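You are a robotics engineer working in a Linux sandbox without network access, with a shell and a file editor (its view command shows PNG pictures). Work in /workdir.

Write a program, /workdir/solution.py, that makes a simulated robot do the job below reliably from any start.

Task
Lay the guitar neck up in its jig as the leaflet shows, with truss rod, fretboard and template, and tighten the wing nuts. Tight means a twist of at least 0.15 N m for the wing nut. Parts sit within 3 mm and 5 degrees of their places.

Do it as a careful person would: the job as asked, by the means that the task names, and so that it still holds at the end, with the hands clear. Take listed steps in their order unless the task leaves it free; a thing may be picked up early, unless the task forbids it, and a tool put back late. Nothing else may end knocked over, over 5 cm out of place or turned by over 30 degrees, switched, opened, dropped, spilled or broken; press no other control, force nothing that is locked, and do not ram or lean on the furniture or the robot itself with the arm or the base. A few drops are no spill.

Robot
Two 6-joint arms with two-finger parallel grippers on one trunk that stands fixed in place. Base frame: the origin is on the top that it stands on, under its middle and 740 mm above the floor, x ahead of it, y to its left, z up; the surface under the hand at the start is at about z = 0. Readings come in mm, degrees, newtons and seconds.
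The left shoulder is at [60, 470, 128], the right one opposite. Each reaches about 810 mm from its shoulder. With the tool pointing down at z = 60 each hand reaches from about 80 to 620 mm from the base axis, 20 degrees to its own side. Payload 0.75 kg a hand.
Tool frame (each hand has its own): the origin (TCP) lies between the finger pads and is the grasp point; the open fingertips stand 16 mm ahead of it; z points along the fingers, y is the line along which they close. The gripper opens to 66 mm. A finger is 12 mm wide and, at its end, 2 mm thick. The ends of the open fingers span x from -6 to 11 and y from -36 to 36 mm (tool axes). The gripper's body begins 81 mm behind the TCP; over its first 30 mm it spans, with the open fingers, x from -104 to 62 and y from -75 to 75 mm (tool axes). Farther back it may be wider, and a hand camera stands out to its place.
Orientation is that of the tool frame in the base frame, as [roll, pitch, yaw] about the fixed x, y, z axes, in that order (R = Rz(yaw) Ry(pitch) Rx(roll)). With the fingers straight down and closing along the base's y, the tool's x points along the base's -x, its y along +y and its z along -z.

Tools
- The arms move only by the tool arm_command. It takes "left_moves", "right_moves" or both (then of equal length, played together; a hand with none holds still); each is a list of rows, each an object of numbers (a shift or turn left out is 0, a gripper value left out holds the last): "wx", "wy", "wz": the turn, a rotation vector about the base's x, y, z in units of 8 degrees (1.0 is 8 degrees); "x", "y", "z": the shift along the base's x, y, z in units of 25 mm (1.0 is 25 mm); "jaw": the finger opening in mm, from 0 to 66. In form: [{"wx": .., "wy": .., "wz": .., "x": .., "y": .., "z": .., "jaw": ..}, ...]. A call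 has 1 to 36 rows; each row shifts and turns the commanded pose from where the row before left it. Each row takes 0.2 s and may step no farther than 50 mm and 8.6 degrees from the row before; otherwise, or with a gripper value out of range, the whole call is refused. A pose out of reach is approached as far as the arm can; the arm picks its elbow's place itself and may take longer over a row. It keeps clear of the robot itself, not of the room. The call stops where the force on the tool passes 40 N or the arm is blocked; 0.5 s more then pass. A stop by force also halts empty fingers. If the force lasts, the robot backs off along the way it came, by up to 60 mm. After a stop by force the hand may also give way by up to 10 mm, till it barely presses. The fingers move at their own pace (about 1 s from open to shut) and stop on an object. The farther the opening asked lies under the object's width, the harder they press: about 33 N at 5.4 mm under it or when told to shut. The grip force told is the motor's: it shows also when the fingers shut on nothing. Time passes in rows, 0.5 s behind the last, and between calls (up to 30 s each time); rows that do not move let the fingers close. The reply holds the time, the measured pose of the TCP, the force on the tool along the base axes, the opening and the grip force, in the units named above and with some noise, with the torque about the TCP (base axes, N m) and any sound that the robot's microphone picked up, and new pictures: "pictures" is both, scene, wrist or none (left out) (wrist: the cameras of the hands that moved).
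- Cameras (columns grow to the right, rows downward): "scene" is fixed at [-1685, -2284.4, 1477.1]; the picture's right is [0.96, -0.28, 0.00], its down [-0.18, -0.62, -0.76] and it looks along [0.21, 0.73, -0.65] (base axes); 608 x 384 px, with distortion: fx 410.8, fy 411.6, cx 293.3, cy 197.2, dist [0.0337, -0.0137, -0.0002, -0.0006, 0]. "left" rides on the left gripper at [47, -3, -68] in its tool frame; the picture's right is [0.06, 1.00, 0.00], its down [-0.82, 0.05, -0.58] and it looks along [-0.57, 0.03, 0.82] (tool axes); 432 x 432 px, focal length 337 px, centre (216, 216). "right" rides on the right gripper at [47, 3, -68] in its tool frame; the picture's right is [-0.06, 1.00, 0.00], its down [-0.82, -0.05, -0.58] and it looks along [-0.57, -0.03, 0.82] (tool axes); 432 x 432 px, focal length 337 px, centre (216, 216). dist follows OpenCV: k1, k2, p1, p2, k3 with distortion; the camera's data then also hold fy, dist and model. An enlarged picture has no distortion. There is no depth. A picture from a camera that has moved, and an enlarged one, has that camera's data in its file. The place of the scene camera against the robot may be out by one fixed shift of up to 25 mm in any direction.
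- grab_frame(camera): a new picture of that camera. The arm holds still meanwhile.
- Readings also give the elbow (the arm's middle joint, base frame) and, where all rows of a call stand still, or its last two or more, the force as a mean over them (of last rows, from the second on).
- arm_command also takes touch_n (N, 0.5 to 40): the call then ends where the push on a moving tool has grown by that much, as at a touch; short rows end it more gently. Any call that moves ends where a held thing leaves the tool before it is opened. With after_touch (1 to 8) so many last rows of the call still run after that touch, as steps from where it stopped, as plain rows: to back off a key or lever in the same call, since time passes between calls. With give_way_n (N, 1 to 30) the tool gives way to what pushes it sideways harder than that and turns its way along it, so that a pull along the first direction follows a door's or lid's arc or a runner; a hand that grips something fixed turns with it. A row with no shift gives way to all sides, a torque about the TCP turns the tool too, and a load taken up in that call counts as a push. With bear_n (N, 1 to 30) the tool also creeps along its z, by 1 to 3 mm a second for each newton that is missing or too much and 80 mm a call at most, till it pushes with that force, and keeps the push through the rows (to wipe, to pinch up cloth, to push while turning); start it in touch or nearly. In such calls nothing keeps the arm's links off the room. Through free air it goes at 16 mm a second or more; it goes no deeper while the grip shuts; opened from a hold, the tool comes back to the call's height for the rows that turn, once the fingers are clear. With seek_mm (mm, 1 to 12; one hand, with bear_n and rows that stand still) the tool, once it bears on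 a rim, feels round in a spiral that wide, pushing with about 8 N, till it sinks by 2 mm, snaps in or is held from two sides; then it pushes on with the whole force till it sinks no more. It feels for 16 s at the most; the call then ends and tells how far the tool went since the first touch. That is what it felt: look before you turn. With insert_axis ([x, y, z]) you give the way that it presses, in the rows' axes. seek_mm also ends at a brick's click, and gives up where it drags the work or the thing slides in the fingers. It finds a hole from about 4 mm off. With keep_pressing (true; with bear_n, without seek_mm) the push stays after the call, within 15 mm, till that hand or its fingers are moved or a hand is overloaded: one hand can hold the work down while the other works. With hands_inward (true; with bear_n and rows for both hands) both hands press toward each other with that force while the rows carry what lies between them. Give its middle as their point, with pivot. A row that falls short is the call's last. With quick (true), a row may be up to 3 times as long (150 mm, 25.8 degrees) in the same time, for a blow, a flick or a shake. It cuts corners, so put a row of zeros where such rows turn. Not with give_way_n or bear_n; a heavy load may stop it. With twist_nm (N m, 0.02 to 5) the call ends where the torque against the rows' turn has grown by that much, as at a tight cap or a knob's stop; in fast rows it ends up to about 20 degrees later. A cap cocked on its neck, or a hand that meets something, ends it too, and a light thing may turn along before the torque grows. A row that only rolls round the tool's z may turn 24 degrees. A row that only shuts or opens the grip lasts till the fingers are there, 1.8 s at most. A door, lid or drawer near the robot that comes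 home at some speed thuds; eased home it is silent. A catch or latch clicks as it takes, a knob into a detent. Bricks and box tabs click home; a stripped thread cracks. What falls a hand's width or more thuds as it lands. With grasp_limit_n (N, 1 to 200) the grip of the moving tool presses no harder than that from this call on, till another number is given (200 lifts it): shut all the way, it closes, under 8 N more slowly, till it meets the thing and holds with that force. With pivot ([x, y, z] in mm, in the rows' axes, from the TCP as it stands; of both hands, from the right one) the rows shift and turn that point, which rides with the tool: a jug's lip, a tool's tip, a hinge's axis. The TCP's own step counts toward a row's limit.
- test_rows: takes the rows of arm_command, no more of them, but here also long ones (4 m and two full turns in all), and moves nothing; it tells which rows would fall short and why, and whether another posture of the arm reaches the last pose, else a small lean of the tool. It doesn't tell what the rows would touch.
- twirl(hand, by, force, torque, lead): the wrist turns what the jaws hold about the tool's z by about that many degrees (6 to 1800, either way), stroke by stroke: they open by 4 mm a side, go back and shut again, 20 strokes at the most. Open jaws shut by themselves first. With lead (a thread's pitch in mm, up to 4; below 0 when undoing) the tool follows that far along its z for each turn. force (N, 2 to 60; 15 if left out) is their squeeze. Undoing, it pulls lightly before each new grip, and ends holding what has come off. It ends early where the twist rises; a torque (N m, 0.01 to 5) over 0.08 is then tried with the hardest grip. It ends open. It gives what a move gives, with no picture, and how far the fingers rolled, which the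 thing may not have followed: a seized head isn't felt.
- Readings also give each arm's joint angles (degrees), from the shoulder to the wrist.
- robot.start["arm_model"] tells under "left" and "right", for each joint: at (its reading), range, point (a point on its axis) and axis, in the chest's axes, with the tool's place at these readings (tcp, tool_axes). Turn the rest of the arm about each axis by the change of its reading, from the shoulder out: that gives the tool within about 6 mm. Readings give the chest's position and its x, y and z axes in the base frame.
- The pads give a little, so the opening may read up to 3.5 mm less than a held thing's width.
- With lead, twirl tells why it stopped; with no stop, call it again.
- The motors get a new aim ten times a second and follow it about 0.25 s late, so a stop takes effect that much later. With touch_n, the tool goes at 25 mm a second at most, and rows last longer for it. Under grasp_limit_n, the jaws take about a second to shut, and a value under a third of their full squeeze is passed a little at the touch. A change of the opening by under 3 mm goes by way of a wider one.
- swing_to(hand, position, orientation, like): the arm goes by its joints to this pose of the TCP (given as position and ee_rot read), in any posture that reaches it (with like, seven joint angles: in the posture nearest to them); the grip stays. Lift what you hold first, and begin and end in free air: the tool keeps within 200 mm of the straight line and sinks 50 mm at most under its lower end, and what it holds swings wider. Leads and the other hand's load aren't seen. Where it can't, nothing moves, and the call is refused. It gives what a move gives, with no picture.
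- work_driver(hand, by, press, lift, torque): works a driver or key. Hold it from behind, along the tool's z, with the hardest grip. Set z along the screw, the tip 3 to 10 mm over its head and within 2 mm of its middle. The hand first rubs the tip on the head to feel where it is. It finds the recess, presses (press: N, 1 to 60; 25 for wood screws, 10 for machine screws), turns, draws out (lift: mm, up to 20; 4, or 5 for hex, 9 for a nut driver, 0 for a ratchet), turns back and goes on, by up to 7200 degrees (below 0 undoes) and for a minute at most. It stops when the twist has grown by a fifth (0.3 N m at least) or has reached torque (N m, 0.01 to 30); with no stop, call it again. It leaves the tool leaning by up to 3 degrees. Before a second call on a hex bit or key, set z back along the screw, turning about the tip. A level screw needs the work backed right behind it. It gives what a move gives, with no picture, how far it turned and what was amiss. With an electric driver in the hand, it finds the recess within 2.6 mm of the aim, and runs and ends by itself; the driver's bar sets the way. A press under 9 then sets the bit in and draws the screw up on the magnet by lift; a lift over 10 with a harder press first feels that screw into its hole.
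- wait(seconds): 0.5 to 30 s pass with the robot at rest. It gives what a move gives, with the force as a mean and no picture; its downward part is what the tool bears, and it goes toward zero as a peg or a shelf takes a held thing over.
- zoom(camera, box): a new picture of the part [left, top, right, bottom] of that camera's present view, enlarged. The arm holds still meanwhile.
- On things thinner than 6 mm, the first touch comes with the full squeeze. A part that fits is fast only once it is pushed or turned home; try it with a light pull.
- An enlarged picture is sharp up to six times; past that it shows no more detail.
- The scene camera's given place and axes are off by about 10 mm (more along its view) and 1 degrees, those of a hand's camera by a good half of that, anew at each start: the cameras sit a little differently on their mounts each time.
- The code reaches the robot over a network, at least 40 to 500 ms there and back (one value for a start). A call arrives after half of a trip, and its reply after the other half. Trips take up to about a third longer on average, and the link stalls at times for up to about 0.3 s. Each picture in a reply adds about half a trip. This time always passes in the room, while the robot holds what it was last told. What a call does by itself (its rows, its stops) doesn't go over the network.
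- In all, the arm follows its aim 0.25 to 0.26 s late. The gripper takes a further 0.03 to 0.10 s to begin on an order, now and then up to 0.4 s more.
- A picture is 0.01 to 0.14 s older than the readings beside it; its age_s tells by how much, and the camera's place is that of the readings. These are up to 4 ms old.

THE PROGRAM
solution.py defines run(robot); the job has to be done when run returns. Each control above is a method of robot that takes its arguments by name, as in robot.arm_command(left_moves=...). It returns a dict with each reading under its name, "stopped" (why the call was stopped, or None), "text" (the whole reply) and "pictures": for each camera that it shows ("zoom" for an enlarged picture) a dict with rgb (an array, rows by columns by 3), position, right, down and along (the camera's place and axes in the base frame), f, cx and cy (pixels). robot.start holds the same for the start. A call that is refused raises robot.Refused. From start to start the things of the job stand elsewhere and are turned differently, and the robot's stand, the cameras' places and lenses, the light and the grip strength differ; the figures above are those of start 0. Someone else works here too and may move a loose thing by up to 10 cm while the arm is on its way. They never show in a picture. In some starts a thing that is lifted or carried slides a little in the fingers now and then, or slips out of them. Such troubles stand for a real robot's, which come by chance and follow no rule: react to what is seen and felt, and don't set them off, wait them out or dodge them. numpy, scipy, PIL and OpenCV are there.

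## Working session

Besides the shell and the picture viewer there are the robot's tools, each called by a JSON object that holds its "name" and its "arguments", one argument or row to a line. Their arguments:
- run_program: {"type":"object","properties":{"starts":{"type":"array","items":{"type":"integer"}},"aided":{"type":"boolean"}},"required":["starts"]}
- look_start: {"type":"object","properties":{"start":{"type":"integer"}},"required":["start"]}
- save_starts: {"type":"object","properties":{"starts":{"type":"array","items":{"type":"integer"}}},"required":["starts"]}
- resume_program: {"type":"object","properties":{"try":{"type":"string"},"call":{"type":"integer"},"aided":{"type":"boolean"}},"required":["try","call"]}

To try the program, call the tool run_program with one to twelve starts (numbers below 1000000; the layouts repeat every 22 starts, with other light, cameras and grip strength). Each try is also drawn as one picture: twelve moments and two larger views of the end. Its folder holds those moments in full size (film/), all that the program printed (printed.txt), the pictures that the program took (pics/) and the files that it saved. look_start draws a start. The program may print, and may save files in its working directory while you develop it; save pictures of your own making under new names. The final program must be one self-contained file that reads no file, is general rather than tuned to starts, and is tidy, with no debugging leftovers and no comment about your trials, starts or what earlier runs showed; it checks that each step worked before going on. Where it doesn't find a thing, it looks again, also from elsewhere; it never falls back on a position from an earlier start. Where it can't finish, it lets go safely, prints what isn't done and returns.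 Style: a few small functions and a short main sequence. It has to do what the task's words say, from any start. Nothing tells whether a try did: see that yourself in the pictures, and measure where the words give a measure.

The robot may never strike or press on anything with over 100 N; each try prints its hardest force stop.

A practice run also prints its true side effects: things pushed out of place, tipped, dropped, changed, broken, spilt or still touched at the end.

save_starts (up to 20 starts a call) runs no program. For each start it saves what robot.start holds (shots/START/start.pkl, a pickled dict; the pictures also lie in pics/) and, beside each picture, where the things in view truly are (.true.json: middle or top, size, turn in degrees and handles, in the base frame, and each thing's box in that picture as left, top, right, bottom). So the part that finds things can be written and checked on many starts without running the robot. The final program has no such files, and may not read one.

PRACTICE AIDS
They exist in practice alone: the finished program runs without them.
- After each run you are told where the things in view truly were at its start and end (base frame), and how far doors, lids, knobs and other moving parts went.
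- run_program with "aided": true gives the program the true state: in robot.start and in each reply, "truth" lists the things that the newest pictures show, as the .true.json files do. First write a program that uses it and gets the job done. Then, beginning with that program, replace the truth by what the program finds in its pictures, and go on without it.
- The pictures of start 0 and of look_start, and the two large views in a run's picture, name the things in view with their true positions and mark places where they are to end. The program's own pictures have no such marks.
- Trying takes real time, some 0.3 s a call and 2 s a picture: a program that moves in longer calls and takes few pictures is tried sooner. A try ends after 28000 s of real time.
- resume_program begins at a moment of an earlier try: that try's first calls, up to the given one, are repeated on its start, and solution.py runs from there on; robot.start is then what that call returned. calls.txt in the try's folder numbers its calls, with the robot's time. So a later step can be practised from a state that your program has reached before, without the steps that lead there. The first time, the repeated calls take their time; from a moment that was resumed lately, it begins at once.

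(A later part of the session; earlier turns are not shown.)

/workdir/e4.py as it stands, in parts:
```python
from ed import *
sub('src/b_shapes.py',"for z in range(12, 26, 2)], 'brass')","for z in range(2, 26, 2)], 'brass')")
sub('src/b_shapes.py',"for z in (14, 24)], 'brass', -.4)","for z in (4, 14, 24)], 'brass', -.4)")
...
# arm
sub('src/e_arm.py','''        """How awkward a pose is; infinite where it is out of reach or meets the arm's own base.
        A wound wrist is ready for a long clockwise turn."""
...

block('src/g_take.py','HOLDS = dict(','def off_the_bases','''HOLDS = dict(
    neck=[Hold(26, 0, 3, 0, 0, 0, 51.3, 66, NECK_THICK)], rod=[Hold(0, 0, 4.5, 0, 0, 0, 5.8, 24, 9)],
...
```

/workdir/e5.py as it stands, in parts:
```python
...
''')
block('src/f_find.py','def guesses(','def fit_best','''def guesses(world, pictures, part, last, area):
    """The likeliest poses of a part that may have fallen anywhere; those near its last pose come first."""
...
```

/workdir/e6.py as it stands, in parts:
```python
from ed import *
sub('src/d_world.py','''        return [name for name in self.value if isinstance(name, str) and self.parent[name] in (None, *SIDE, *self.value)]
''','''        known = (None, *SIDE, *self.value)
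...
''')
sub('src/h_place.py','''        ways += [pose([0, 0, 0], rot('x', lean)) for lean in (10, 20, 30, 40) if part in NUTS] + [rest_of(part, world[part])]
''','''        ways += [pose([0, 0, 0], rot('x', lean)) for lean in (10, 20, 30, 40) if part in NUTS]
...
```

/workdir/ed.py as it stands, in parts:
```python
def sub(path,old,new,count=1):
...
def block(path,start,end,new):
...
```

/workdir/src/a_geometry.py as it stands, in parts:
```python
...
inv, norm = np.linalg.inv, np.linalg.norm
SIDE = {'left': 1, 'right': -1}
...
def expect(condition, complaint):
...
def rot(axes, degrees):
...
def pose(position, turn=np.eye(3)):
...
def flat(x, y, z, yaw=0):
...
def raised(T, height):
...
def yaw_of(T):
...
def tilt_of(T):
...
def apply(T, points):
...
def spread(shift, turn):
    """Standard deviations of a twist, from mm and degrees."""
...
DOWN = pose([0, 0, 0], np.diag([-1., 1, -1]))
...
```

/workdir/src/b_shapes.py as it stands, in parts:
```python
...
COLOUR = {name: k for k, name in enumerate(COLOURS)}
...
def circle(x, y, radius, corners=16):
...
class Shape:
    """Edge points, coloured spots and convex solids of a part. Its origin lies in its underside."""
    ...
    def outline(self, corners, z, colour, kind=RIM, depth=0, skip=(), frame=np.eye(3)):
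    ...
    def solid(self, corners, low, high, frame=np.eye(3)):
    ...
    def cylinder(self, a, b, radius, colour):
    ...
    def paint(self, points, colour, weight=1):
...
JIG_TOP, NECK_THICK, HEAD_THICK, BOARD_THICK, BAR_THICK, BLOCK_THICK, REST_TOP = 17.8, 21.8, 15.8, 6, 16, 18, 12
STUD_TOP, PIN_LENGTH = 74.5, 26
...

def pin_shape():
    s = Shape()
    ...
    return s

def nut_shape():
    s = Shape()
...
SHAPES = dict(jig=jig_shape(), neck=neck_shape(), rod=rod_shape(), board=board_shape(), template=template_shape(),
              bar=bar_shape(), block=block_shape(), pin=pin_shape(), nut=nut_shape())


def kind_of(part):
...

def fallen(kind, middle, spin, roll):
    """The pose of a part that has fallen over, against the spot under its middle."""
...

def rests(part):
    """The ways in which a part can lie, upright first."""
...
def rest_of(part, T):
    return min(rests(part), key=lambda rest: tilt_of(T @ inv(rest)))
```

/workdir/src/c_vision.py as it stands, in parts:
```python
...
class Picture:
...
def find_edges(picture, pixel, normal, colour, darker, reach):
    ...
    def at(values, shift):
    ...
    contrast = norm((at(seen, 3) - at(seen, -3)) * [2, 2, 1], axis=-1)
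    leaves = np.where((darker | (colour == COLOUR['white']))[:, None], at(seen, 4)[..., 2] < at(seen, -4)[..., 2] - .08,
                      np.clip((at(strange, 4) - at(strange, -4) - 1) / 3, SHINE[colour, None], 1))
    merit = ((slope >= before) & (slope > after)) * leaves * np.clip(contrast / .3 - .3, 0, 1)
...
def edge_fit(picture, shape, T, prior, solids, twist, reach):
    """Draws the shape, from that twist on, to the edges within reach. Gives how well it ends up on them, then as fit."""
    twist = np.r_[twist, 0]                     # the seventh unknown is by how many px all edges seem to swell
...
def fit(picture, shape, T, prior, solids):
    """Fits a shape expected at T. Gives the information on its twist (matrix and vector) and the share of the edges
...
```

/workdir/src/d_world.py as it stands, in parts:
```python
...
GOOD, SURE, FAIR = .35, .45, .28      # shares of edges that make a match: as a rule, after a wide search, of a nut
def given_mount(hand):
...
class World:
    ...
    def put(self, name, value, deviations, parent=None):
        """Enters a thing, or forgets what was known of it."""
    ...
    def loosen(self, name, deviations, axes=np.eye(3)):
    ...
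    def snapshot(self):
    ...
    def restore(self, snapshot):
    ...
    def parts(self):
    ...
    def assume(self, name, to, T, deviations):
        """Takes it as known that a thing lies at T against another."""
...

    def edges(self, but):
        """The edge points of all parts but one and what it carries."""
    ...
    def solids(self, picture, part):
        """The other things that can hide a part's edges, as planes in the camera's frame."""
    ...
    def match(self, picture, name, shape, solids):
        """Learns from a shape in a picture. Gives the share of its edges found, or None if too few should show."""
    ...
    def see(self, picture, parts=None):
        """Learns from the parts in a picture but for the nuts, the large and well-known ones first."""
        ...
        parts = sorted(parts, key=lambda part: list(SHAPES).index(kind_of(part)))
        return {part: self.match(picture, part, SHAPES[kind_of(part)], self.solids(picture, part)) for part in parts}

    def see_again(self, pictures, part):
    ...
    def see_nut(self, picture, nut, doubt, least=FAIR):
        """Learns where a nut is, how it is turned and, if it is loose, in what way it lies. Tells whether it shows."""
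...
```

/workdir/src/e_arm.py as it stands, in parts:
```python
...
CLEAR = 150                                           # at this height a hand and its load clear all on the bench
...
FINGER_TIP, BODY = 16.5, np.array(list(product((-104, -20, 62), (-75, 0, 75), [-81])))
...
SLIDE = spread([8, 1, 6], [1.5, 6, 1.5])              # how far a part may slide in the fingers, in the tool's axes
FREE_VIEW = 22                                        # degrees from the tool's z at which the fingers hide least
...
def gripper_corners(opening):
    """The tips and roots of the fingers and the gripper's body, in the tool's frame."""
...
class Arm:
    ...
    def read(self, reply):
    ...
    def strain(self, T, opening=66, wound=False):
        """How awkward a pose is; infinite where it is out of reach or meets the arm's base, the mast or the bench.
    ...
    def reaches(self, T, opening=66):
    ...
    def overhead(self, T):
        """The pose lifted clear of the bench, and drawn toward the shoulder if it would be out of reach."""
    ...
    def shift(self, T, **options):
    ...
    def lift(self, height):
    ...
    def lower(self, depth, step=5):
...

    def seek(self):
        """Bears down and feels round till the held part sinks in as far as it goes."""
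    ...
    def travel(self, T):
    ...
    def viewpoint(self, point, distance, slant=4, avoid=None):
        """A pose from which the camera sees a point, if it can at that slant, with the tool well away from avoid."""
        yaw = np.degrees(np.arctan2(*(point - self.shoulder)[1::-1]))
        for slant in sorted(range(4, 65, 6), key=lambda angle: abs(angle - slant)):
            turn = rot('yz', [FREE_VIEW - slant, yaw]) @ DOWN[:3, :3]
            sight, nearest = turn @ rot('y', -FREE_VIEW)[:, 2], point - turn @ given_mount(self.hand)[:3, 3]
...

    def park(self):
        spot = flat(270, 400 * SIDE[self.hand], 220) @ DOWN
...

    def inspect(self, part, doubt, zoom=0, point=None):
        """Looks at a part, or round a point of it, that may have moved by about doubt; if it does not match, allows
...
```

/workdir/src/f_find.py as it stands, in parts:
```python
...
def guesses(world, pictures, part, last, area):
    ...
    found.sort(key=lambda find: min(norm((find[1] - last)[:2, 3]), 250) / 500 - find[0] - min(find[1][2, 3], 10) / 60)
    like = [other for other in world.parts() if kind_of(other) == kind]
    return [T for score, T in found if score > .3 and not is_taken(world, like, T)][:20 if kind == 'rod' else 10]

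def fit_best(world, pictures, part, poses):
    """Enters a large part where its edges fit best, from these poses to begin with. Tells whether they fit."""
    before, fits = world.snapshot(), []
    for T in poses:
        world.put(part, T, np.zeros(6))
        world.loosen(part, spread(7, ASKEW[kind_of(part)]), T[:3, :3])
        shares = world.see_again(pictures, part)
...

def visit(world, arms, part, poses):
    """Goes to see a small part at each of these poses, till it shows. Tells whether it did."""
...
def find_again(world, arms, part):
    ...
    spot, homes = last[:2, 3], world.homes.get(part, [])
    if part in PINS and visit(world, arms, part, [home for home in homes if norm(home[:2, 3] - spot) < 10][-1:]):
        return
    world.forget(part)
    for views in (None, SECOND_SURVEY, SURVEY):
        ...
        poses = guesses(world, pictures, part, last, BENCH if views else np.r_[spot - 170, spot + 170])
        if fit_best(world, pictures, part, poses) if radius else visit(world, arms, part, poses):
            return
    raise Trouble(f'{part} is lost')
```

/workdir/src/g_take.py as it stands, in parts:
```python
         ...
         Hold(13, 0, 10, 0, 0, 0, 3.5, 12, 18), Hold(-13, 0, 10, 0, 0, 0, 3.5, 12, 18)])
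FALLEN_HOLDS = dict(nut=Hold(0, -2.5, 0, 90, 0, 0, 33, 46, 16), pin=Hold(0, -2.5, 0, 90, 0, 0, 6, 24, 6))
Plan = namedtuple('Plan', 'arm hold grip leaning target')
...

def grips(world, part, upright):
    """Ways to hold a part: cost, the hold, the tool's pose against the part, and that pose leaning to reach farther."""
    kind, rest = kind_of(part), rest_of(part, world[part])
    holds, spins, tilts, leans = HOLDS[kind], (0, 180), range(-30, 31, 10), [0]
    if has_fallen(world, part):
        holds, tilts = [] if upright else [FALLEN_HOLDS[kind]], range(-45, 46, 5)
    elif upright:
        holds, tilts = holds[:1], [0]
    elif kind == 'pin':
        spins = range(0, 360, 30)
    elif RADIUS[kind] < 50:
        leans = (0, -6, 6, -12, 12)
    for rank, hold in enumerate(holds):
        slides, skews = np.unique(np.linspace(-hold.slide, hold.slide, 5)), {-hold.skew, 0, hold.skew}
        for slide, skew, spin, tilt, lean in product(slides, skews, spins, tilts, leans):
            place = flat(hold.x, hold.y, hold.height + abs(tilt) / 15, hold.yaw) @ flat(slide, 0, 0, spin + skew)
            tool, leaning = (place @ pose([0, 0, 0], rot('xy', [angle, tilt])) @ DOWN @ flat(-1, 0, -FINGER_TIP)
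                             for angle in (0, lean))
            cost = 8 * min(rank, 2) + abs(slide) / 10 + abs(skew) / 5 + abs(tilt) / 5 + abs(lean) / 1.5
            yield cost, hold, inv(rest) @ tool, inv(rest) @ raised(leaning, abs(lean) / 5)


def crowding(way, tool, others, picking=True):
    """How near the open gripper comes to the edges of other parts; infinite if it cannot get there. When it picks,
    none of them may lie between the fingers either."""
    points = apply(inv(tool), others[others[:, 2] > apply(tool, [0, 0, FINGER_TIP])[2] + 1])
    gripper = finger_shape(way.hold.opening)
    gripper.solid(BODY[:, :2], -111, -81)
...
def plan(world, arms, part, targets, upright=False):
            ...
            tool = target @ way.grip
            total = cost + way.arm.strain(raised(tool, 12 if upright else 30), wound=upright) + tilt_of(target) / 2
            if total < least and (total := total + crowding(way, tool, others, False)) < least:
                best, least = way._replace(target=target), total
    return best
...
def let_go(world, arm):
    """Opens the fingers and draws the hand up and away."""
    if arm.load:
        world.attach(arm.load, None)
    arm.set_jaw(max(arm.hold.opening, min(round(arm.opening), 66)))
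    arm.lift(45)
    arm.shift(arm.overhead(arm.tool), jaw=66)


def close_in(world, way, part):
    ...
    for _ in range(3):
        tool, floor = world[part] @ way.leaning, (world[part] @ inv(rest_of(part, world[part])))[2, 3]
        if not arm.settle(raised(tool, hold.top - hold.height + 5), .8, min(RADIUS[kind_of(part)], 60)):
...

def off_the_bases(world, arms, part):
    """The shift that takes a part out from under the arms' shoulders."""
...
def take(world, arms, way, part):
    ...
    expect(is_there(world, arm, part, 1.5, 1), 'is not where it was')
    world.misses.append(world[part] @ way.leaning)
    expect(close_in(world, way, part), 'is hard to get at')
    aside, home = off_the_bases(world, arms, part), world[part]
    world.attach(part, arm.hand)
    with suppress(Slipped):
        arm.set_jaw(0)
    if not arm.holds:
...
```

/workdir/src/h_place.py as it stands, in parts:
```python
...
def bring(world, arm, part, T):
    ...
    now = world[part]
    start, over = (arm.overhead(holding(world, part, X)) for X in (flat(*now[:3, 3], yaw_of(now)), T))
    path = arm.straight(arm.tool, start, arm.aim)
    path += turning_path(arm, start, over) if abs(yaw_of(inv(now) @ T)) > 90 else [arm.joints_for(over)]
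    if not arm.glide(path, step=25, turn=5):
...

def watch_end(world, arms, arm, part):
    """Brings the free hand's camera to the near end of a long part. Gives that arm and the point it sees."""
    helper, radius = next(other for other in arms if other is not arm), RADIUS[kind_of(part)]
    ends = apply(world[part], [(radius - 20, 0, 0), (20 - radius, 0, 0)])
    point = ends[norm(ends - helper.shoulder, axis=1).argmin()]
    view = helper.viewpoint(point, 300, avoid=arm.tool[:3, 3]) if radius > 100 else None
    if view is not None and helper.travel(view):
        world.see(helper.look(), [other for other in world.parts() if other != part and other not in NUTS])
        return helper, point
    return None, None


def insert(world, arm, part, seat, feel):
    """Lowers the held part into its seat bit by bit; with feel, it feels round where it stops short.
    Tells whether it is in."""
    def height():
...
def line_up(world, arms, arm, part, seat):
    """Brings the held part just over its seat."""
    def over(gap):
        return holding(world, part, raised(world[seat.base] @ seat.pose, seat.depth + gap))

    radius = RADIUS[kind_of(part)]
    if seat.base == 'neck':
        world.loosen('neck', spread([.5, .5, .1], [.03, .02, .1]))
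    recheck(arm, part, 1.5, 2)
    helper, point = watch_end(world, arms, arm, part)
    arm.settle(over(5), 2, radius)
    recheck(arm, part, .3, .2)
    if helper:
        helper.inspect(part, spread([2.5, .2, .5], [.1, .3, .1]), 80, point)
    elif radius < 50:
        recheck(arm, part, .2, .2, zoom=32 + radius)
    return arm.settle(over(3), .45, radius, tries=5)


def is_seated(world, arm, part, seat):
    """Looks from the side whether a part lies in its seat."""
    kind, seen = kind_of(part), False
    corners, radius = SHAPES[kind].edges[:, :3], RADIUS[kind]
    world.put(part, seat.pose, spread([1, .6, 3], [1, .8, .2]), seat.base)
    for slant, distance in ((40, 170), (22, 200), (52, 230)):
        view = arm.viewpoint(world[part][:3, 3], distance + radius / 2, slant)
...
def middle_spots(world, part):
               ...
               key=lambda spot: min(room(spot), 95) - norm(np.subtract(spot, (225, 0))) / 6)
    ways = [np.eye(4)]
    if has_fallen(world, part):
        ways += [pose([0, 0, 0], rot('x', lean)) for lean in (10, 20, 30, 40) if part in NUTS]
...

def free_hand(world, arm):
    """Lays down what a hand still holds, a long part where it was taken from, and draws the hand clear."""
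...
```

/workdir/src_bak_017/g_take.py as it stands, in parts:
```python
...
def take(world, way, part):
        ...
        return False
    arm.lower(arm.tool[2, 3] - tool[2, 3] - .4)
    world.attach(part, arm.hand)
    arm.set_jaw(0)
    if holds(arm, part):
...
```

View /workdir/pics/a.png

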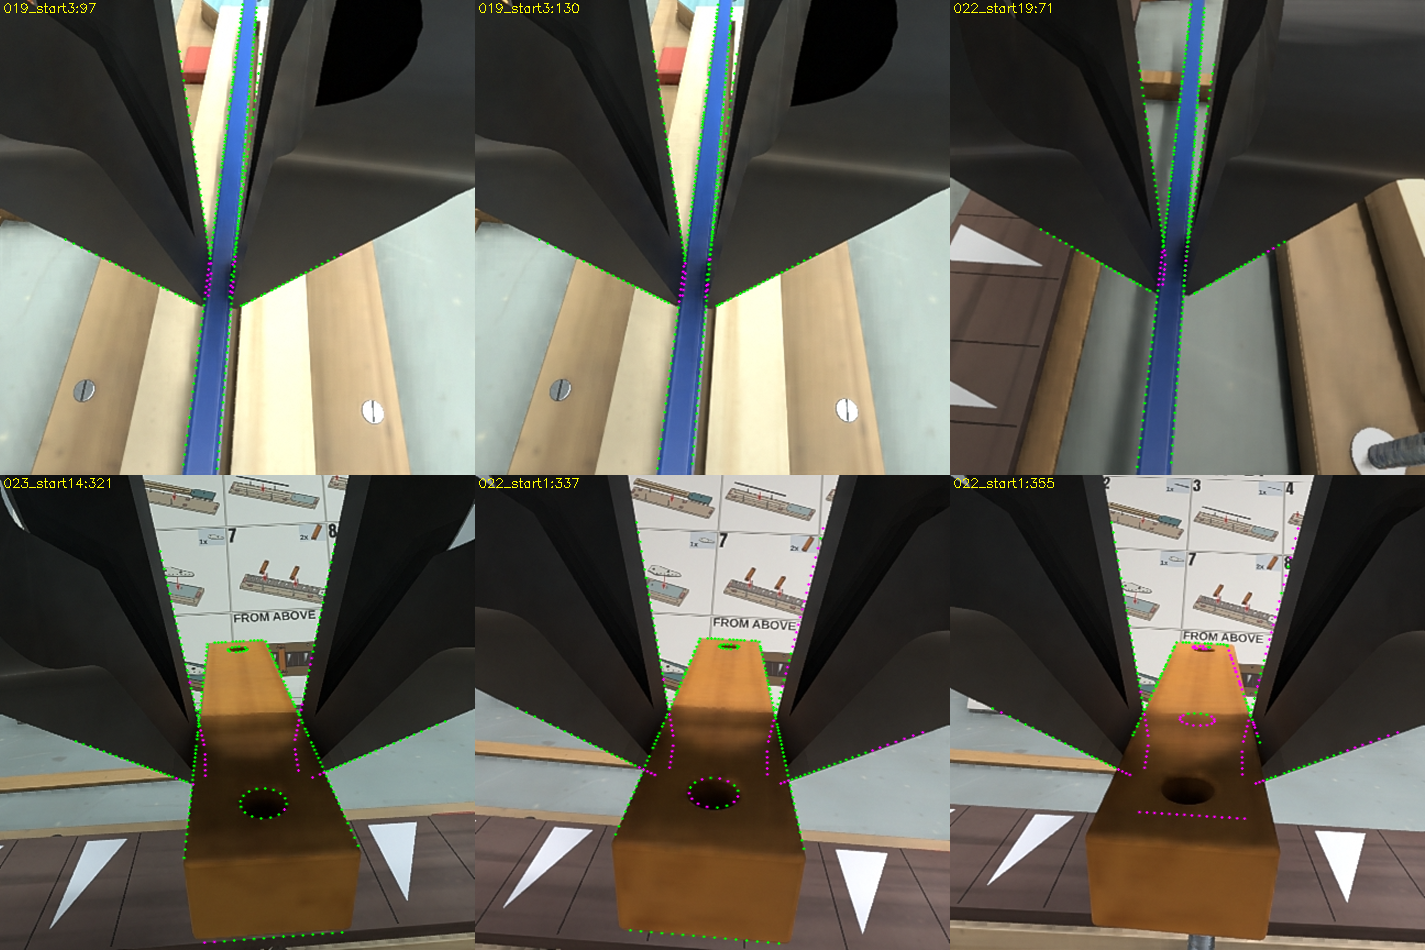

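```bash
cd /workdir && cat > dev/c7.py <<'E'
import glob,re,numpy as np
A={}
for f in sorted(glob.glob('/workdir/runs/02[23]_*/printed.txt')):
    L=open(f).read().split('\n')
    for i,l in enumerate(L):
        m=re.match(r'.*lower (\S+) tool \[(.*?)\] give \[(.*?)\] F \[(.*?)\]',l)
        if not m: continue
        g=float(m[3].split()[2]);nx=' '.join(L[i+1:i+5]);k=None
        if 'SET DOWN' in nx and 'jaw' in L[i+1]: k='down '+nx.split('SET DOWN')[1].split()[0]
        elif 'close in' in L[i+1]: k='free'
        elif 'found at' in L[i+1]: k='nut touch'
        if k: A.setdefault(k,[]).append((round(g,1),float(m[4].split(',')[2])))
for k,v in A.items(): print(k,len(v),sorted(v) if len(v)<45 else np.percentile([a for a,b in v],[0,5,25,50,75,95,100]))
E
python3 dev/c7.py; grep -h "found at \(left\|right\)" runs/023*/printed.txt | awk '{print $6,$7,$8,$9}' | tr '\n' ';'
```

```text
free 96 [-1.7   -1.4   -0.6   -0.3    0.2    1.325  3.2  ]
down pin 10 [(0.5, 1.5), (0.6, 2.3), (0.9, 9.6), (1.6, 9.0), (2.1, 5.9), (2.1, 9.1), (2.2, 7.8), (2.4, 6.8), (4.3, 12.3), (5.3, 10.8)]
down bar 9 [(0.9, 7.3), (2.4, 6.7), (2.9, 10.6), (3.4, 3.3), (3.6, 8.2), (4.4, 9.9), (5.0, 13.0), (5.1, 10.6), (6.1, 12.4)]
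nut touch 33 [(0.2, 3.9), (1.2, 5.7), (1.7, 6.3), (1.7, 7.0), (1.8, 11.3), (1.9, 14.6), (2.1, 6.1), (2.2, 14.1), (2.2, 15.4), (2.4, 8.2), (2.4, 15.2), (2.5, 9.7), (2.6, 11.6), (2.7, 15.5), (2.7, 17.0), (3.0, 16.5), (3.3, 10.0), (3.6, 5.6), (3.6, 10.5), (3.6, 21.5), (3.6, 25.0), (3.7, 12.9), (3.7, 16.2), (3.7, 22.4), (3.8, 19.1), (4.1, 14.3), (4.3, 10.6), (4.3, 25.4), (4.4, 8.8), (4.7, 16.8), (5.0, 10.7), (5.0, 19.0), (5.9, 12.3)]
down nut 6 [(1.6, 7.6), (2.6, 6.9), (2.8, 7.4), (2.8, 8.4), (4.4, 10.8), (5.0, 11.1)]
[0. 0. 0.76 0.;[ 0. 0. -0.19;[0. 0. 0.54 0.;[ 0. 0. -0.8;[ 0. 0. -0.96;[ 0. 0. -1.32;[ 0. 0. -1.55;[ 0. 0. -0.8;[0. 0. 0.54 0.;[0. 0. 0.41 0.;[0. 0. 0.03 0.;[0. 0. 0.17 0.;[0. 0. 0.89 0.;[0. 0. 0.25 0.;[0. 0. 0.22 0.;[0. 0. 2.97 0.;[0. 0. 0.24 0.;
```

```bash
cd /workdir && cat > /tmp/e.py <<'E'
import sys; sys.path.insert(0,'/workdir')
from ed import *
B='src/b_shapes.py'
block(B,"def pin_shape():","def nut_shape",'''def pin_shape(shown=PIN_LENGTH):
    """A pin, or that much of its lower end."""
    s = Shape()
    s.cylinder((0, 0, 1.5), (0, 0, shown - 1.5), 3, 'brass')
    s.outline(circle(0, 0, 2.8, 24), .9, 'brass', depth=20)
    if shown == PIN_LENGTH:
        s.outline(circle(0, 0, 2.8, 24), PIN_LENGTH - .9, 'brass', depth=-20)
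        s.solid(circle(0, 0, 2.8, 8), .5, PIN_LENGTH - .5)
    else:
        s.paint([(0, 0, -7), (0, 0, -10)], 'brass', -1.5)
    s.paint([(0, 0, z) for z in range(2, shown, 2)], 'brass')
    s.paint([(*p, z) for p in circle(0, 0, 8, 6) for z in range(4, shown, 10)], 'brass', -.4)
    return s


''')
sub(B,"pin=pin_shape(), nut=nut_shape())\n","pin=pin_shape(), nut=nut_shape())\nHELD_PIN = pin_shape(14)        # higher up it mirrors the fingers\n")
block(B,"def fallen(kind","def rests(",'''def tipped(kind, middle, axes, angles):
    """The pose of a part that is tipped by these angles, against the spot under its point at the height middle."""
    T = pose([0, 0, 0], rot(axes, angles)) @ flat(0, 0, -middle)
    return raised(T, -apply(T, SHAPES[kind].edges[:, :3])[:, 2].min())


# How parts lie when they have fallen over, and how they may lean and still drop upright.
FALLEN = dict(nut=[tipped('nut', 10, 'zx', angles) for angles in ((18, 90), (-18, 90), (0, 120))],
              pin=[tipped('pin', 13, 'x', 90)], rod=[tipped('rod', 4.3, 'x', 90)], bar=[tipped('bar', 8, 'y', 90)])
LEANING = dict(nut=[tipped('nut', 0, 'x', angle) for angle in (10, 20, 30, 40)], pin=[],
               rod=[tipped('rod', 0, 'x', 22)], bar=[tipped('bar', 0, 'y', 42)])


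''')
sub(B,'''    return min(rests(part), key=lambda rest: tilt_of(T @ inv(rest)))
''','''    return min(rests(part), key=lambda rest: tilt_of(T @ inv(rest)))


def footing(part, T):
    """The frame under a part that lies at T, with its z up whichever way the part lies."""
    return T @ inv(rest_of(part, T))
''')
W='src/d_world.py'
sub(W,'''        return {part: self.match(picture, part, SHAPES[kind_of(part)], self.solids(picture, part)) for part in parts}
''','''        return {part: self.match(picture, part, self.shape(part), self.solids(picture, part)) for part in parts}
''')
sub(W,'''    def edges(self, but):''','''    def shape(self, part):
        return HELD_PIN if kind_of(part) == 'pin' and self.parent[part] in SIDE else SHAPES[kind_of(part)]

    def edges(self, but):''')
A='src/e_arm.py'
sub(A,'''    def seek(self):''','''    def bear_down(self, gap):
        """Lowers the tool by about gap, till something bears it. Tells whether something does."""
        for depth in (gap + 3, 3, 3):
            if not self.lower(depth) or self.give > 2:
                return True
        return False

    def seek(self):''')
block(A,"        yaw = np.degrees(np.arctan2(*(point - self.shoulder)","    def park(",'''        yaw, ways = np.degrees(np.arctan2(*(point - self.shoulder)[1::-1])), product(range(4, 65, 6), range(-60, 61, 30))
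        for slant, swerve in sorted(ways, key=lambda way: abs(way[0] - slant) + abs(way[1]) / 2):
            turn = rot('yz', [FREE_VIEW - slant, yaw + swerve]) @ DOWN[:3, :3]
            sight, nearest = turn @ rot('y', -FREE_VIEW)[:, 2], point - turn @ given_mount(self.hand)[:3, 3]
            T = pose(nearest - sight * max(distance, (nearest[2] - CLEAR) / sight[2]), turn)
            if (avoid is None or norm(T[:2, 3] - avoid[:2]) > 260) and self.reaches(T):
                return T

''')
block(A,"    def inspect(self",None,'''    def inspect(self, part, doubt, zoom=0, point=(0, 0, 0)):
        """Looks at a part, enlarged round a point of it, that may have moved by about doubt; if it does not match well,
        allows for much more. Tells whether it shows."""
        world = self.world
        picture = self.look(apply(world[part], point), zoom)
        if kind_of(part) == 'nut':
            return world.see_nut(picture, part, doubt)
        world.loosen(part, doubt)
        before, share = world.snapshot(), world.see(picture)[part] or 0
        if share < SURE + .15:
            after = world.snapshot()
            world.restore(before)
            world.loosen(part, SLIDE if world.parent[part] in SIDE else 4 * doubt)
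            if (world.see(picture)[part] or 0) > max(SURE, share + .2):
                return True
            world.restore(after)
        return share > GOOD
''')
F='src/f_find.py'
sub(F,"    like = [other for other in world.parts() if kind_of(other) == kind]\n",
"    like = [other for other in world.parts() if kind_of(other) == kind or (other, kind) == ('rod', 'pin')]\n")
sub(F,'''    """Enters a large part where its edges fit best, from these poses to begin with. Tells whether they fit."""
    before, fits = world.snapshot(), []
    for T in poses:
        world.put(part, T, np.zeros(6))
''','''    """Enters a large part where and how its edges fit best, from these poses to begin with. Tells whether they fit."""
    before, fits = world.snapshot(), []
    for T, rest in product(poses, rests(part)):
        world.put(part, T @ rest, np.zeros(6))
''')
sub(F,'''def visit(world''','''def look_closer(world, arms, part, pictures):
    """Makes sure on which side a large part lies, if it can lie on more than one."""
    if len(rests(part)) > 1 and (arm := go_look(arms, world[part][:3, 3], 200)):
        world.see(arm.look(), [other for other in world.parts() if other != part and other not in NUTS])
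        fit_best(world, [*pictures, arm.look(world[part][:3, 3], 70)], part, [footing(part, world[part])])


def visit(world''')
sub(F,'''    if part in PINS and visit(world, arms, part, [home for home in homes if norm(home[:2, 3] - spot) < 10][-1:]):
        return
''','''    standing = [home for home in homes if norm(home[:2, 3] - spot) < 10][-1:] + [last] * (world.parent[part] == 'neck')
    if part in PINS and visit(world, arms, part, standing):
        return
''')
sub(F,'''        if fit_best(world, pictures, part, poses) if radius else visit(world, arms, part, poses):
            return
''','''        if fit_best(world, pictures, part, poses) if radius else visit(world, arms, part, poses):
            return radius and look_closer(world, arms, part, pictures)
''')
G='src/g_take.py'
sub(G,"pin=Hold(0, -2.5, 0, 90, 0, 0, 6, 24, 6))","pin=Hold(0, -2.5, 0, 90, 0, 0, 6, 24, 6),\n                    rod=Hold(0, 0, 1.5, 0, 0, 0, 9, 24, 12), bar=Hold(0, 0, 13, 90, 16, 0, 16, 32, 24))")
block(G,"def grips(","def crowding(",'''def grips(world, part, upright):
    """Ways to hold a part: cost, the hold, the tool's pose against the part, and that pose leaning to reach farther.
    A rod that lies on its side on its rests may be held by its edges, so that it can be rolled upright."""
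    kind, rest = kind_of(part), rest_of(part, world[part])
    holds, spins, tilts, leans, rolls = HOLDS[kind], (0, 180), range(-30, 31, 10), [0], [0]
    if has_fallen(world, part):
        holds, tilts = [] if upright else [FALLEN_HOLDS[kind]], tilts if RADIUS[kind] else range(-45, 46, 5)
        if kind == 'rod' and abs(footing(part, world[part])[2, 3] - REST_TOP) < 6:
            rolls = (0, -35, 35)
    elif upright:
        holds, tilts = holds[:1], [0]
    elif kind == 'pin':
        spins = range(0, 360, 30)
    elif RADIUS[kind] < 50:
        leans = (0, -6, 6, -12, 12)
    for rank, hold in enumerate(holds):
        slides, skews = np.unique(np.linspace(-hold.slide, hold.slide, 5)), {-hold.skew, 0, hold.skew}
        for slide, skew, spin, tilt, lean, roll in product(slides, skews, spins, tilts, leans, rolls):
            place = flat(hold.x, hold.y, hold.height + (abs(tilt) - abs(roll)) / 15, hold.yaw)
            place = place @ flat(slide, 0, 0, spin + skew) @ pose([0, 0, 0], rot('x', roll))
            tool, leaning = (place @ pose([0, 0, 0], rot('xy', [angle, tilt])) @ DOWN @ flat(-1, 0, -FINGER_TIP)
                             for angle in (0, lean))
            cost = 8 * min(rank, 2) + abs(slide) / 10 + abs(skew) / 5 + abs(tilt) / 5 + abs(lean) / 1.5
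            yield cost, hold, inv(rest) @ tool, inv(rest) @ raised(leaning, abs(lean) / 5)


''')
sub(G,'''    arm.set_jaw(max(arm.hold.opening, min(round(arm.opening), 66)))
''','''    arm.set_jaw(max(arm.hold.opening, min(round(arm.opening), 66)))
    if abs(arm.tool[2, 1]) > .3:
        arm.shift(arm.tool @ flat(0, 0, -25), step=12)
''')
sub(G,'"""Opens the fingers and draws the hand up and away."""','"""Opens the fingers and draws the hand up and away, a finger that lies under the part first back."""')
block(G,"        tool, floor = world[part] @ way.leaning, (world","def off_the_bases",'''        tool, floor = world[part] @ way.leaning, footing(part, world[part])[2, 3]
        if not arm.settle(raised(tool, hold.top - hold.height + 5), .8, min(RADIUS[kind_of(part)], 60)):
            return False
        if hold.height:
            return arm.lower(arm.tool[2, 3] - tool[2, 3] - .4) or True
        touches = arm.bear_down(arm.tool[2, 3] - tool[2, 3])
        gap = apply(arm.tool, gripper_corners(arm.opening))[:, 2].min() - floor
        if touches and gap < 6 and floor < 3:
            world.assume(arm.hand, None, raised(arm.tool, -gap - floor), spread([99, 99, .3], 99))
        if arm.give > 2.5:
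            arm.lower(1.5 - arm.give)
        if is_there(world, arm, part, 1, 1) and gap < 6 and abs((inv(arm.tool) @ world[part] @ way.leaning)[0, 3]) < 2:
            return True
        arm.lift(hold.top + 5)
    return False


''')
sub(G,'''            return arm.lower(arm.tool[2, 3] - tool[2, 3] - .4) or True
''','''            arm.lower(arm.tool[2, 3] - tool[2, 3] - .4)
            return True
''')
sub(G,'''    world.misses.append(world[part] @ way.leaning)
''','''    world.misses.append(world[part] @ way.leaning)
    if way.hold in HOLDS['pin'] and world[part][2, 3] < 3:
        on_bench = way._replace(hold=way.hold._replace(height=0), leaning=raised(way.leaning, -way.hold.height))
        if close_in(world, on_bench, part):
            arm.lift(PIN_LENGTH + 10)
''')
H='src/h_place.py'
sub(H,'''    start, over = (arm.overhead(holding(world, part, X)) for X in (flat(*now[:3, 3], yaw_of(now)), T))
''','''    level = pose(now[:3, 3], rot('z', yaw_of(now) - yaw_of(T)) @ T[:3, :3])
    start, over = (arm.overhead(holding(world, part, X)) for X in (level, T))
''')
sub(H,"if abs(yaw_of(inv(now) @ T)) > 90 else","if now[:3, 0] @ T[:3, 0] < 0 else")
block(H,"def watch_end(","def insert(",'''def watch_end(world, arms, arm, part):
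    """Brings the free hand's camera over the near end of a long part, or beside the tip of a pin.
    Gives that arm, if it gets there, and the part's point that it sees."""
    helper, radius = next(other for other in arms if other is not arm), RADIUS[kind_of(part)]
    end = min(([max(radius - 20, 0) * way, 0, 0] for way in (1, -1)),
              key=lambda end: norm(apply(world[part], end) - helper.shoulder))
    if radius > 100 or part in PINS:
        view = helper.viewpoint(apply(world[part], end), *(300, 4) if radius else (380, 58), avoid=arm.tool[:3, 3])
        if view is not None and helper.travel(view):
            world.see(helper.look(), [other for other in world.parts() if other != part and other not in NUTS])
            return helper, end
    return None, end


''')
block(H,"    def over(gap):","def is_seated",'''    radius = RADIUS[kind_of(part)]
    if seat.base == 'neck':
        world.loosen('neck', spread([.5, .5, .1], [.03, .02, .1]))
    recheck(arm, part, 1.5, 2)
    helper, end = watch_end(world, arms, arm, part)

    def come_over(gap, doubt, tolerance):
        if helper:
            helper.inspect(part, spread([2.5, .2, doubt], [.1, .3, .1]), 80 if radius else 60, end)
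        if radius < 50 and (helper or tolerance < 1):
            recheck(arm, part, .2, .2, zoom=32 + radius)
        T = raised(world[seat.base] @ seat.pose, seat.depth + gap)
        return arm.settle(holding(world, part, T), tolerance, radius, tries=5)

    come_over(7, 1.5, 2)
    recheck(arm, part, .3, .2)
    return come_over(3, .5, .45)


''')
sub(H,"    world.put(part, seat.pose, spread([1, .6, 3], [1, .8, .2]), seat.base)\n","    world.put(part, seat.pose, spread([1, .6, 3], [1, .8, .2] if radius else 5), seat.base)\n")
block(H,"    ways = [np.eye(4)]\n","def free_hand",'''    spots = [flat(x, y, 0, yaw) for yaw in ((90, 270) if radius > 100 else range(0, 360, 30))]
    if not has_fallen(world, part):
        return spots
    beds = [world.homes[part][0] @ flat(0, 0, 0, spin) for spin in (0, 180)] if part == 'rod' else spots
    return (spots + [spot @ way for spot in spots for way in LEANING[kind_of(part)]]
            + [bed @ rest_of(part, world[part]) for bed in beds])


def put_down(world, arm, part, place):
    """Lays the held part on the bench or on its rest."""
    expect(bring(world, arm, part, raised(place, 40)), 'cannot be set down')
    recheck(arm, part, 1.5, 2, zoom=40 * (part in PINS))
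    arm.settle(holding(world, part, raised(place, 11)), 3)
    arm.bear_down(world[part][2, 3] - place[2, 3])
    let_go(world, arm)
    rest, lies = rest_of(part, place), footing(part, world[part])
    floor = REST_TOP * (footing(part, place)[2, 3] > REST_TOP - 2)
    world.put(part, flat(*lies[:2, 3], floor, yaw_of(lies)) @ rest, spread([1, 1, .1 + floor / 8], [.03, .03, 1]))


''')
E
python3 /tmp/e.py && grep -n "fallen(" src/*.py | grep -v has_fallen; awk 'length>120{print FILENAME": "FNR}' src/*.py; cat dev/p1.py dev/fake.py; ls dev/x*.py; cat dev/x5.py dev/x8.py
```

```text
src/c_vision.py: 158
src/e_arm.py: 216
exec(open('/workdir/dev/lib.py').read())
NAMES = dict(jig='neck jig',neck='routed neck', rod='truss rod', board='drilled', template='peghead', bar='clamp bar', block='pin block', nut='wing nut')
class R: pass
def setup(s):
    r=R();r.start=pickle.load(open(f'/workdir/shots/{s}/start.pkl','rb'))
    ch={h:Chain(r.start,h) for h in SIDE};w=World(ch,{h:ch[h].home for h in SIDE});arms=[Arm(r,w,h) for h in SIDE]
    return w,arms
if __name__=='__main__' and len(sys.argv)==1:
    for k,t in truth(0).items(): print(t)
# dry run against a crude stand-in robot, only to catch coding errors before a real try
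import runpy,pickle,sys,os,numpy as np
os.makedirs('/tmp/fake',exist_ok=True);os.chdir('/tmp/fake')
S=runpy.run_path('/workdir/solution.py');G=S['run'].__globals__;globals().update({k:v for k,v in G.items() if not k.startswith('__')})
class Refused(Exception): pass
class Fake:
    Refused=Refused
    def __init__(s):
        s.start=pickle.load(open('/workdir/shots/0/start.pkl','rb'));s.ch={h:Chain(s.start,h) for h in SIDE};s.q={h:s.ch[h].home.copy() for h in SIDE};s.w={h:66 for h in SIDE};s.t=0;s.width=6
    def reply(s):
        r=dict(stopped=None,text='',time=s.t,pictures={})
        for h in SIDE:
            T=s.ch[h].forward(s.q[h])[0];r.update({h+'_position':T[:3,3],h+'_ee_rot':Rotation.from_matrix(T[:3,:3]).as_euler('xyz',degrees=True),h+'_joint angles':np.insert(s.q[h],2,0),h+'_width':s.w[h],h+'_wrist_force':[0,0,0],h+'_moment':[0,0,0]})
        return r
    def arm_command(s,**k):
        for h in SIDE:
            rows=k.get(h+'_moves',[]);assert len(rows)<=36
            for r in rows:
                d=np.array([r.get(a,0) for a in('x','y','z','wx','wy','wz')])*np.r_[[25]*3,[np.radians(8)]*3];m=3 if k.get('quick') else 1
                assert norm(d[:3])<50*m and np.degrees(norm(d[3:]))<8.6*m,d
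                s.q[h],miss=s.ch[h].inverse(moved(s.ch[h].forward(s.q[h])[0],d),s.q[h]);s.t+=.2
                if miss>1 or abs(s.q[h][5])>175: print('FAKE miss',miss,s.q[h])
                if 'jaw' in r: s.w[h]=max(r['jaw'],s.width);s.t+=.5
        s.t+=.8;r=s.reply()
        if 'twist_nm' in k:
            s.n=getattr(s,'n',0)+1
            if s.n>41 and (s.n%2 or k['twist_nm']>.25): r['stopped']='the torque grew'
        return r
    def test_rows(s,**k): assert len(list(k.values())[0])<=36;return dict(text='ok')
    def twirl(s,**k): return s.reply()
    def swing_to(s,hand,position,orientation,like): s.q[hand]=np.array(like)[JOINTS];s.t+=2;return s.reply()
    def grab_frame(s,camera,key=None):
        C=s.ch[camera].forward(s.q[camera])[0]@given_mount(camera);p=dict(s.start['pictures'][camera]);p.update(position=C[:3,3],right=C[:3,0],down=C[:3,1],along=C[:3,2]);s.t+=1;return dict(pictures={key or camera:p},text='')
    def zoom(s,camera,box): assert min(box)>=0 and max(box)<=432;return s.grab_frame(camera,'zoom')
R=Fake()
L={'0':dict(jig=(368,165,-90),neck=(237,136,-89),board=(536,351,-90),rod=(473,351,-90),template=(486,-149,-90),block=(378,-266,-69),bar0=(626,-204,58),bar1=(515,47,-86),nut0=(348,555,33),nut1=(402,608,105),nut2=(190,330,0),nut3=(75,620,40)),
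'1':dict(jig=(368,-35,-90),neck=(145,-12,89),board=(536,150,-90),rod=(473,150,-90),template=(560,-380,-69),block=(233,-484,-100),bar0=(658,-300,155),bar1=(260,-146,178),nut0=(608,231,64),nut1=(185,500,105),nut2=(301,410,0),nut3=(75,620,40))}[sys.argv[1]]
def locate(w,p,parts,*a,**k):
    for part in parts:
        if part not in w.parts(): x,y,a=L[part.replace(' ','')];w.put(part,flat(x,y,LIES_AT.get(part,0),a),spread(1,1))
    return []
G['locate']=locate;World.see_nut=lambda *a:True;World.see=lambda s,p,parts=None:{n:1. for n in s.parts()};World.match=lambda *a:1.;G['overlay']=lambda *a:np.zeros((4,4,3),np.uint8)
_t=G['take']
def take(w,a,way,part): R.width=way.hold.width;return _t(w,a,way,part)
G['take']=take
if len(sys.argv)>2: G['which']=lambda r:int(sys.argv[2])
S['run'](R)
dev/x1.py
dev/x2.py
dev/x3.py
dev/x4.py
dev/x5.py
dev/x6.py
dev/x7.py
dev/x8.py
def err(world, part, seat): return deg(twist_to(world.relative(part, seat.base)[0], seat.pose))
def wiggle(arm, offsets):
    offsets = np.array(offsets, float); T, J = arm.chain.forward(arm.aim)
    angles = offsets / norm(J[:2, 3:5], axis=0)
    return [arm.aim + np.r_[0, 0, 0, a - BACKLASH[3:5] / 2, 0] for a in angles]
def rosette(arm, A=4., n=35):
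    k = np.arange(1, n + 1); s = A * np.sin(np.pi * k / 2) * np.minimum(1, .6 + k / 30); th = np.pi * k / n
    return wiggle(arm, np.c_[s * np.cos(th), s * np.sin(th)]) + [arm.aim]
def raster(arm, A=4., B=3., n=35):
    k = np.arange(1, n + 1)
    return wiggle(arm, np.c_[A * np.sin(np.pi * k / 2), np.interp(k, [0, n / 3, n], [0, B, -B])]) + [arm.aim]
def bench_search(world, arms, arm, part, seat, offsets, hows):
    def touch(dx, dy):
        s = seat._replace(pose=flat(dx, dy, 0) @ seat.pose); line_up(world, arms, arm, part, s)
        arm.lower(err(world, part, seat)[2] - seat.depth + 3.5, step=3); e = err(world, part, seat); say('TOUCH', dx, dy, e, f'give {arm.give:.1f}'); return e
    def out(tag):
        e0 = err(world, part, seat); arm.lower(3); e = err(world, part, seat); say('RESULT', part, tag, 'IN' if e[2] < seat.depth - 3 else 'out', e0, e, rstate(arm)); arm.lift(28)
    for k, (dx, dy) in enumerate(offsets):
        for how in hows:
            if not holds(arm, part): say('LOST'); return
            if touch(dx, dy)[2] > seat.depth - 2.2:
                if how == 'seek':
                    r = arm.robot.arm_command(**{arm.hand + '_moves': [{'x': 0}] * 2}, bear_n=6, seek_mm=4); arm.read(r); arm.aim, arm.adrift = world.joints[arm.hand] - arm.lag, True
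                elif how == 'steps':
                    for q in rosette(arm)[:14]:
                        arm.send([q]); say('  step', err(world, part, seat), f'give {arm.give:.1f}', arm.robot.last[arm.hand + '_wrist_force'])
                else: arm.send(G[how](arm))
                out(f'{how} {dx} {dy}')
            else: out(f'direct {dx} {dy}'); break
def probe(robot, arm, rnd):
    out = []
    arm.travel(flat(300, 400 * SIDE[arm.hand], 200) @ DOWN)
    here = arm.chain.forward(arm.aim)[0]
    for k in range(150):
        tilt, lean, z = rnd.choice([0, 0, -30, -15, 15, 30]), rnd.choice([0, 0, -12, 12]), rnd.choice([19, 19, 60, 150])
        if k % 5:
            az = rnd.uniform(-100, 95) * SIDE[arm.hand]; pts = [arm.shoulder[:2] + r * np.array([np.cos(np.radians(az)), np.sin(np.radians(az))]) for r in range(270, 59, -7)]
        else:
            y = rnd.uniform(-80, 300) * SIDE[arm.hand]; pts = [np.array([x, y]) for x in range(260, 39, -7)]; az = np.degrees(np.arctan2(*(pts[0] - arm.shoulder[:2])[::-1]))
        R = rot('z', az + rnd.uniform(-150, 150)) @ rot('xy', [lean, tilt]) @ DOWN[:3, :3]
        Ts = [pose([*p, z], R) for p in pts]; mid = moved(here, twist_to(Ts[0], here) / 2); mid[:2, 3] = arm.shoulder[:2] + 300 * np.array([np.cos(np.radians(az / 2)), np.sin(np.radians(az / 2))]); mid[2, 3] = 200
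        Ts = [mid] + Ts
        try: r = robot.test_rows(**{arm.hand + '_moves': [row_between(a, b) for a, b in zip([here] + Ts, Ts)]})
        except robot.Refused as e: r = str(e)
        out.append((arm.hand, Ts, r))
    pickle.dump(out, open('probe.pkl', 'wb')); print(out[0][2], out[1][2])
def run(robot):
    world, arms = begin(robot); rnd = np.random.default_rng(int(abs(robot.start['left_position'][0]) * 100))
    def offs(radii): return [tuple((r * np.array([np.cos(a), np.sin(a)])).round(1)) for r in radii for a in [rnd.uniform(0, 6.28)]]
    try:
        probe(robot, arms[int(rnd.random() < .3)], rnd)
    except Exception: traceback.print_exc()
    try:
        find_all(world, arms)
        nut, seat = next(in_turn(world, arms, NUTS, NUT_SEATS))
        seats = [seat._replace(pose=seat.pose @ flat(0, 0, 0, spin)) for spin in seat.spins]; targets = [world['jig'] @ s.pose for s in seats]
        way = fetch(world, arms, nut, targets, True); seat = next(s for s, t in zip(seats, targets) if t is way.target); arm = way.arm
        bring(world, arm, nut, raised(way.target, 32))
        bench_search(world, arms, arm, nut, seat, [(0, 0), (0, 0)], ['rosette'])
        bench_search(world, arms, arm, nut, seat, offs([1.2, 1.7, 2.2]), ['rosette', 'raster', 'seek'])
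        bench_search(world, arms, arm, nut, seat, offs([3.5]), ['steps'])
        arm.lift(45); put_down(world, arm, nut, world.homes[nut][-1])
    except Exception: traceback.print_exc()
    try:
        fit_in(world, arms, 'neck', NECK_SEAT)
        part, seat = 'template', TEMPLATE_SEAT
        preview(world, arms, seat)
        arm = fetch(world, arms, part, [world['neck'] @ seat.pose]).arm
        bring(world, arm, part, raised(world['neck'] @ seat.pose, 35))
        bench_search(world, arms, arm, part, seat, [(0, 0)], ['rosette'])
        bench_search(world, arms, arm, part, seat, offs([1.5, 2.2]), ['rosette', 'raster', 'seek'])
    except Exception: traceback.print_exc()
def run(robot):
    world, arms = begin(robot); rnd = np.random.default_rng(int(abs(robot.start['left_position'][0]) * 100)); out = []
    for arm in arms: arm.park()
    arm = arms[int(rnd.random() < .3)]; side = SIDE[arm.hand]
    arm.travel(flat(260, 150 * side, 200) @ DOWN)
    for jaw in (28, 66):
      arm.set_jaw(jaw)
      for k in range(130):
        tilt, lean, z = rnd.choice([0, 0, 0, -30, -15, 15, 30]), rnd.choice([0, 0, 0, -12, 12]), rnd.choice([16.5, 16.5, 55, 150])
        az = np.radians(rnd.uniform(-30, 70) * side)
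        R = rot('z', rnd.uniform(-180, 180)) @ rot('xy', [lean, tilt]) @ DOWN[:3, :3]
        Ts = [pose([r * np.cos(az), r * np.sin(az), z], R) for r in [240, 210] + list(range(180, 44, -5))]
        q, miss = arm.chain.inverse(Ts[0])
        if miss > .1 or abs(q[5]) > 165: continue
        path = [arm.chain.forward(a)[0] for a in np.linspace(arm.aim, q, 6)] + Ts[1:]
        try: r = robot.test_rows(**{arm.hand + '_moves': [row_between(a, b) for a, b in zip(path, path[1:])]})['text']
        except robot.Refused as e: r = str(e)
        out.append((arm.hand, jaw, path[1:], r))
    pickle.dump(out, open('probe.pkl', 'wb')); print(len(out), out[0][3], out[1][3])
```

```bash
cd /workdir && cat > /tmp/e.py <<'E'
import sys; sys.path.insert(0,'/workdir')
from ed import *
H='src/h_place.py'
block(H,"    rest, lies = rest_of(part, place), footing","def free_hand",'''    rest = np.eye(4) if abs(place[2, 2]) > .72 else rest_of(part, place)
    lies, bed = world[part] @ inv(rest), place @ inv(rest)
    floor = bed[2, 3] * (tilt_of(bed) < 3)
    world.put(part, flat(*lies[:2, 3], floor, yaw_of(lies)) @ rest, spread([1, 1, .1 + floor / 8], [.03, .03, 1]))


''')
sub('src/b_shapes.py',"rod=[tipped('rod', 0, 'x', 22)], bar","rod=[tipped('rod', 0, 'x', angle) for angle in (22, 158)], bar")
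sub('src/g_take.py',"""            total = cost + way.arm.strain(raised(tool, 12 if upright else 30), wound=upright) + tilt_of(target) / 2
""","""            total = cost + way.arm.strain(raised(tool, 12 if upright else 30), wound=upright)
            total += 70 * (1 - target[2, 2] ** 2)
""")
sub('src/c_vision.py',"""    leaves = np.where((darker | (colour == COLOUR['white']))[:, None], at(seen, 4)[..., 2] < at(seen, -4)[..., 2] - .08,
""","""    darker = darker | (colour == COLOUR['white'])
    leaves = np.where(darker[:, None], at(seen, 4)[..., 2] < at(seen, -4)[..., 2] - .08,
""")
sub('src/c_vision.py',"Draws the shape, from that twist on, to the edges within reach. Gives how well it ends up on them, then as fit.","Draws a shape from that twist to the edges within reach. Gives how well it ends on them, and what fit gives.")
sub('src/e_arm.py',"""        yaw, ways = np.degrees(np.arctan2(*(point - self.shoulder)[1::-1])), product(range(4, 65, 6), range(-60, 61, 30))
""","""        yaw = np.degrees(np.arctan2(*(point - self.shoulder)[1::-1]))
        ways = product(range(4, 65, 6), range(-60, 61, 30))
""")
E
python3 /tmp/e.py; awk 'length>120{print FILENAME": "FNR}' src/*.py; cat dev/p2.py | head -30; ls shots
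```

```text
exec(open('/workdir/dev/p1.py').read().split("if __name__")[0])
w,arms=setup(0)
w.put('jig',flat(368,65,0,-90),spread(1,1));w.put('neck',NECK_SEAT.pose,spread(1,1),'jig')
for part in('nut 0','pin 0'):
  for ri,rest in enumerate(FALLEN[kind_of(part)]):
    if ri==1: continue
    for xy in((200,0),(250,350),(500,-300),(560,100)):
      out=[];t=time.time()
      for yaw in range(0,360,45):
        w.put(part,flat(*xy,0,yaw)@rest,spread(1,1))
        p=plan(w,arms,part,middle_spots(w,part))
        out.append('None' if p is None else f"{p.arm.hand[0]} pick{tilt_of(w[part]@p.leaning@DOWN):.0f} put{tilt_of(p.target@p.grip@DOWN):.0f} res{tilt_of(p.target):.0f}")
      print(part,ri,xy,' | '.join(out),f'{(time.time()-t)/8:.1f}s')
  w.forget(part)
0
1
10
11
12
13
14
15
16
17
18
19
2
20
21
22
23
3
4
44
5
6
7
8
9
```

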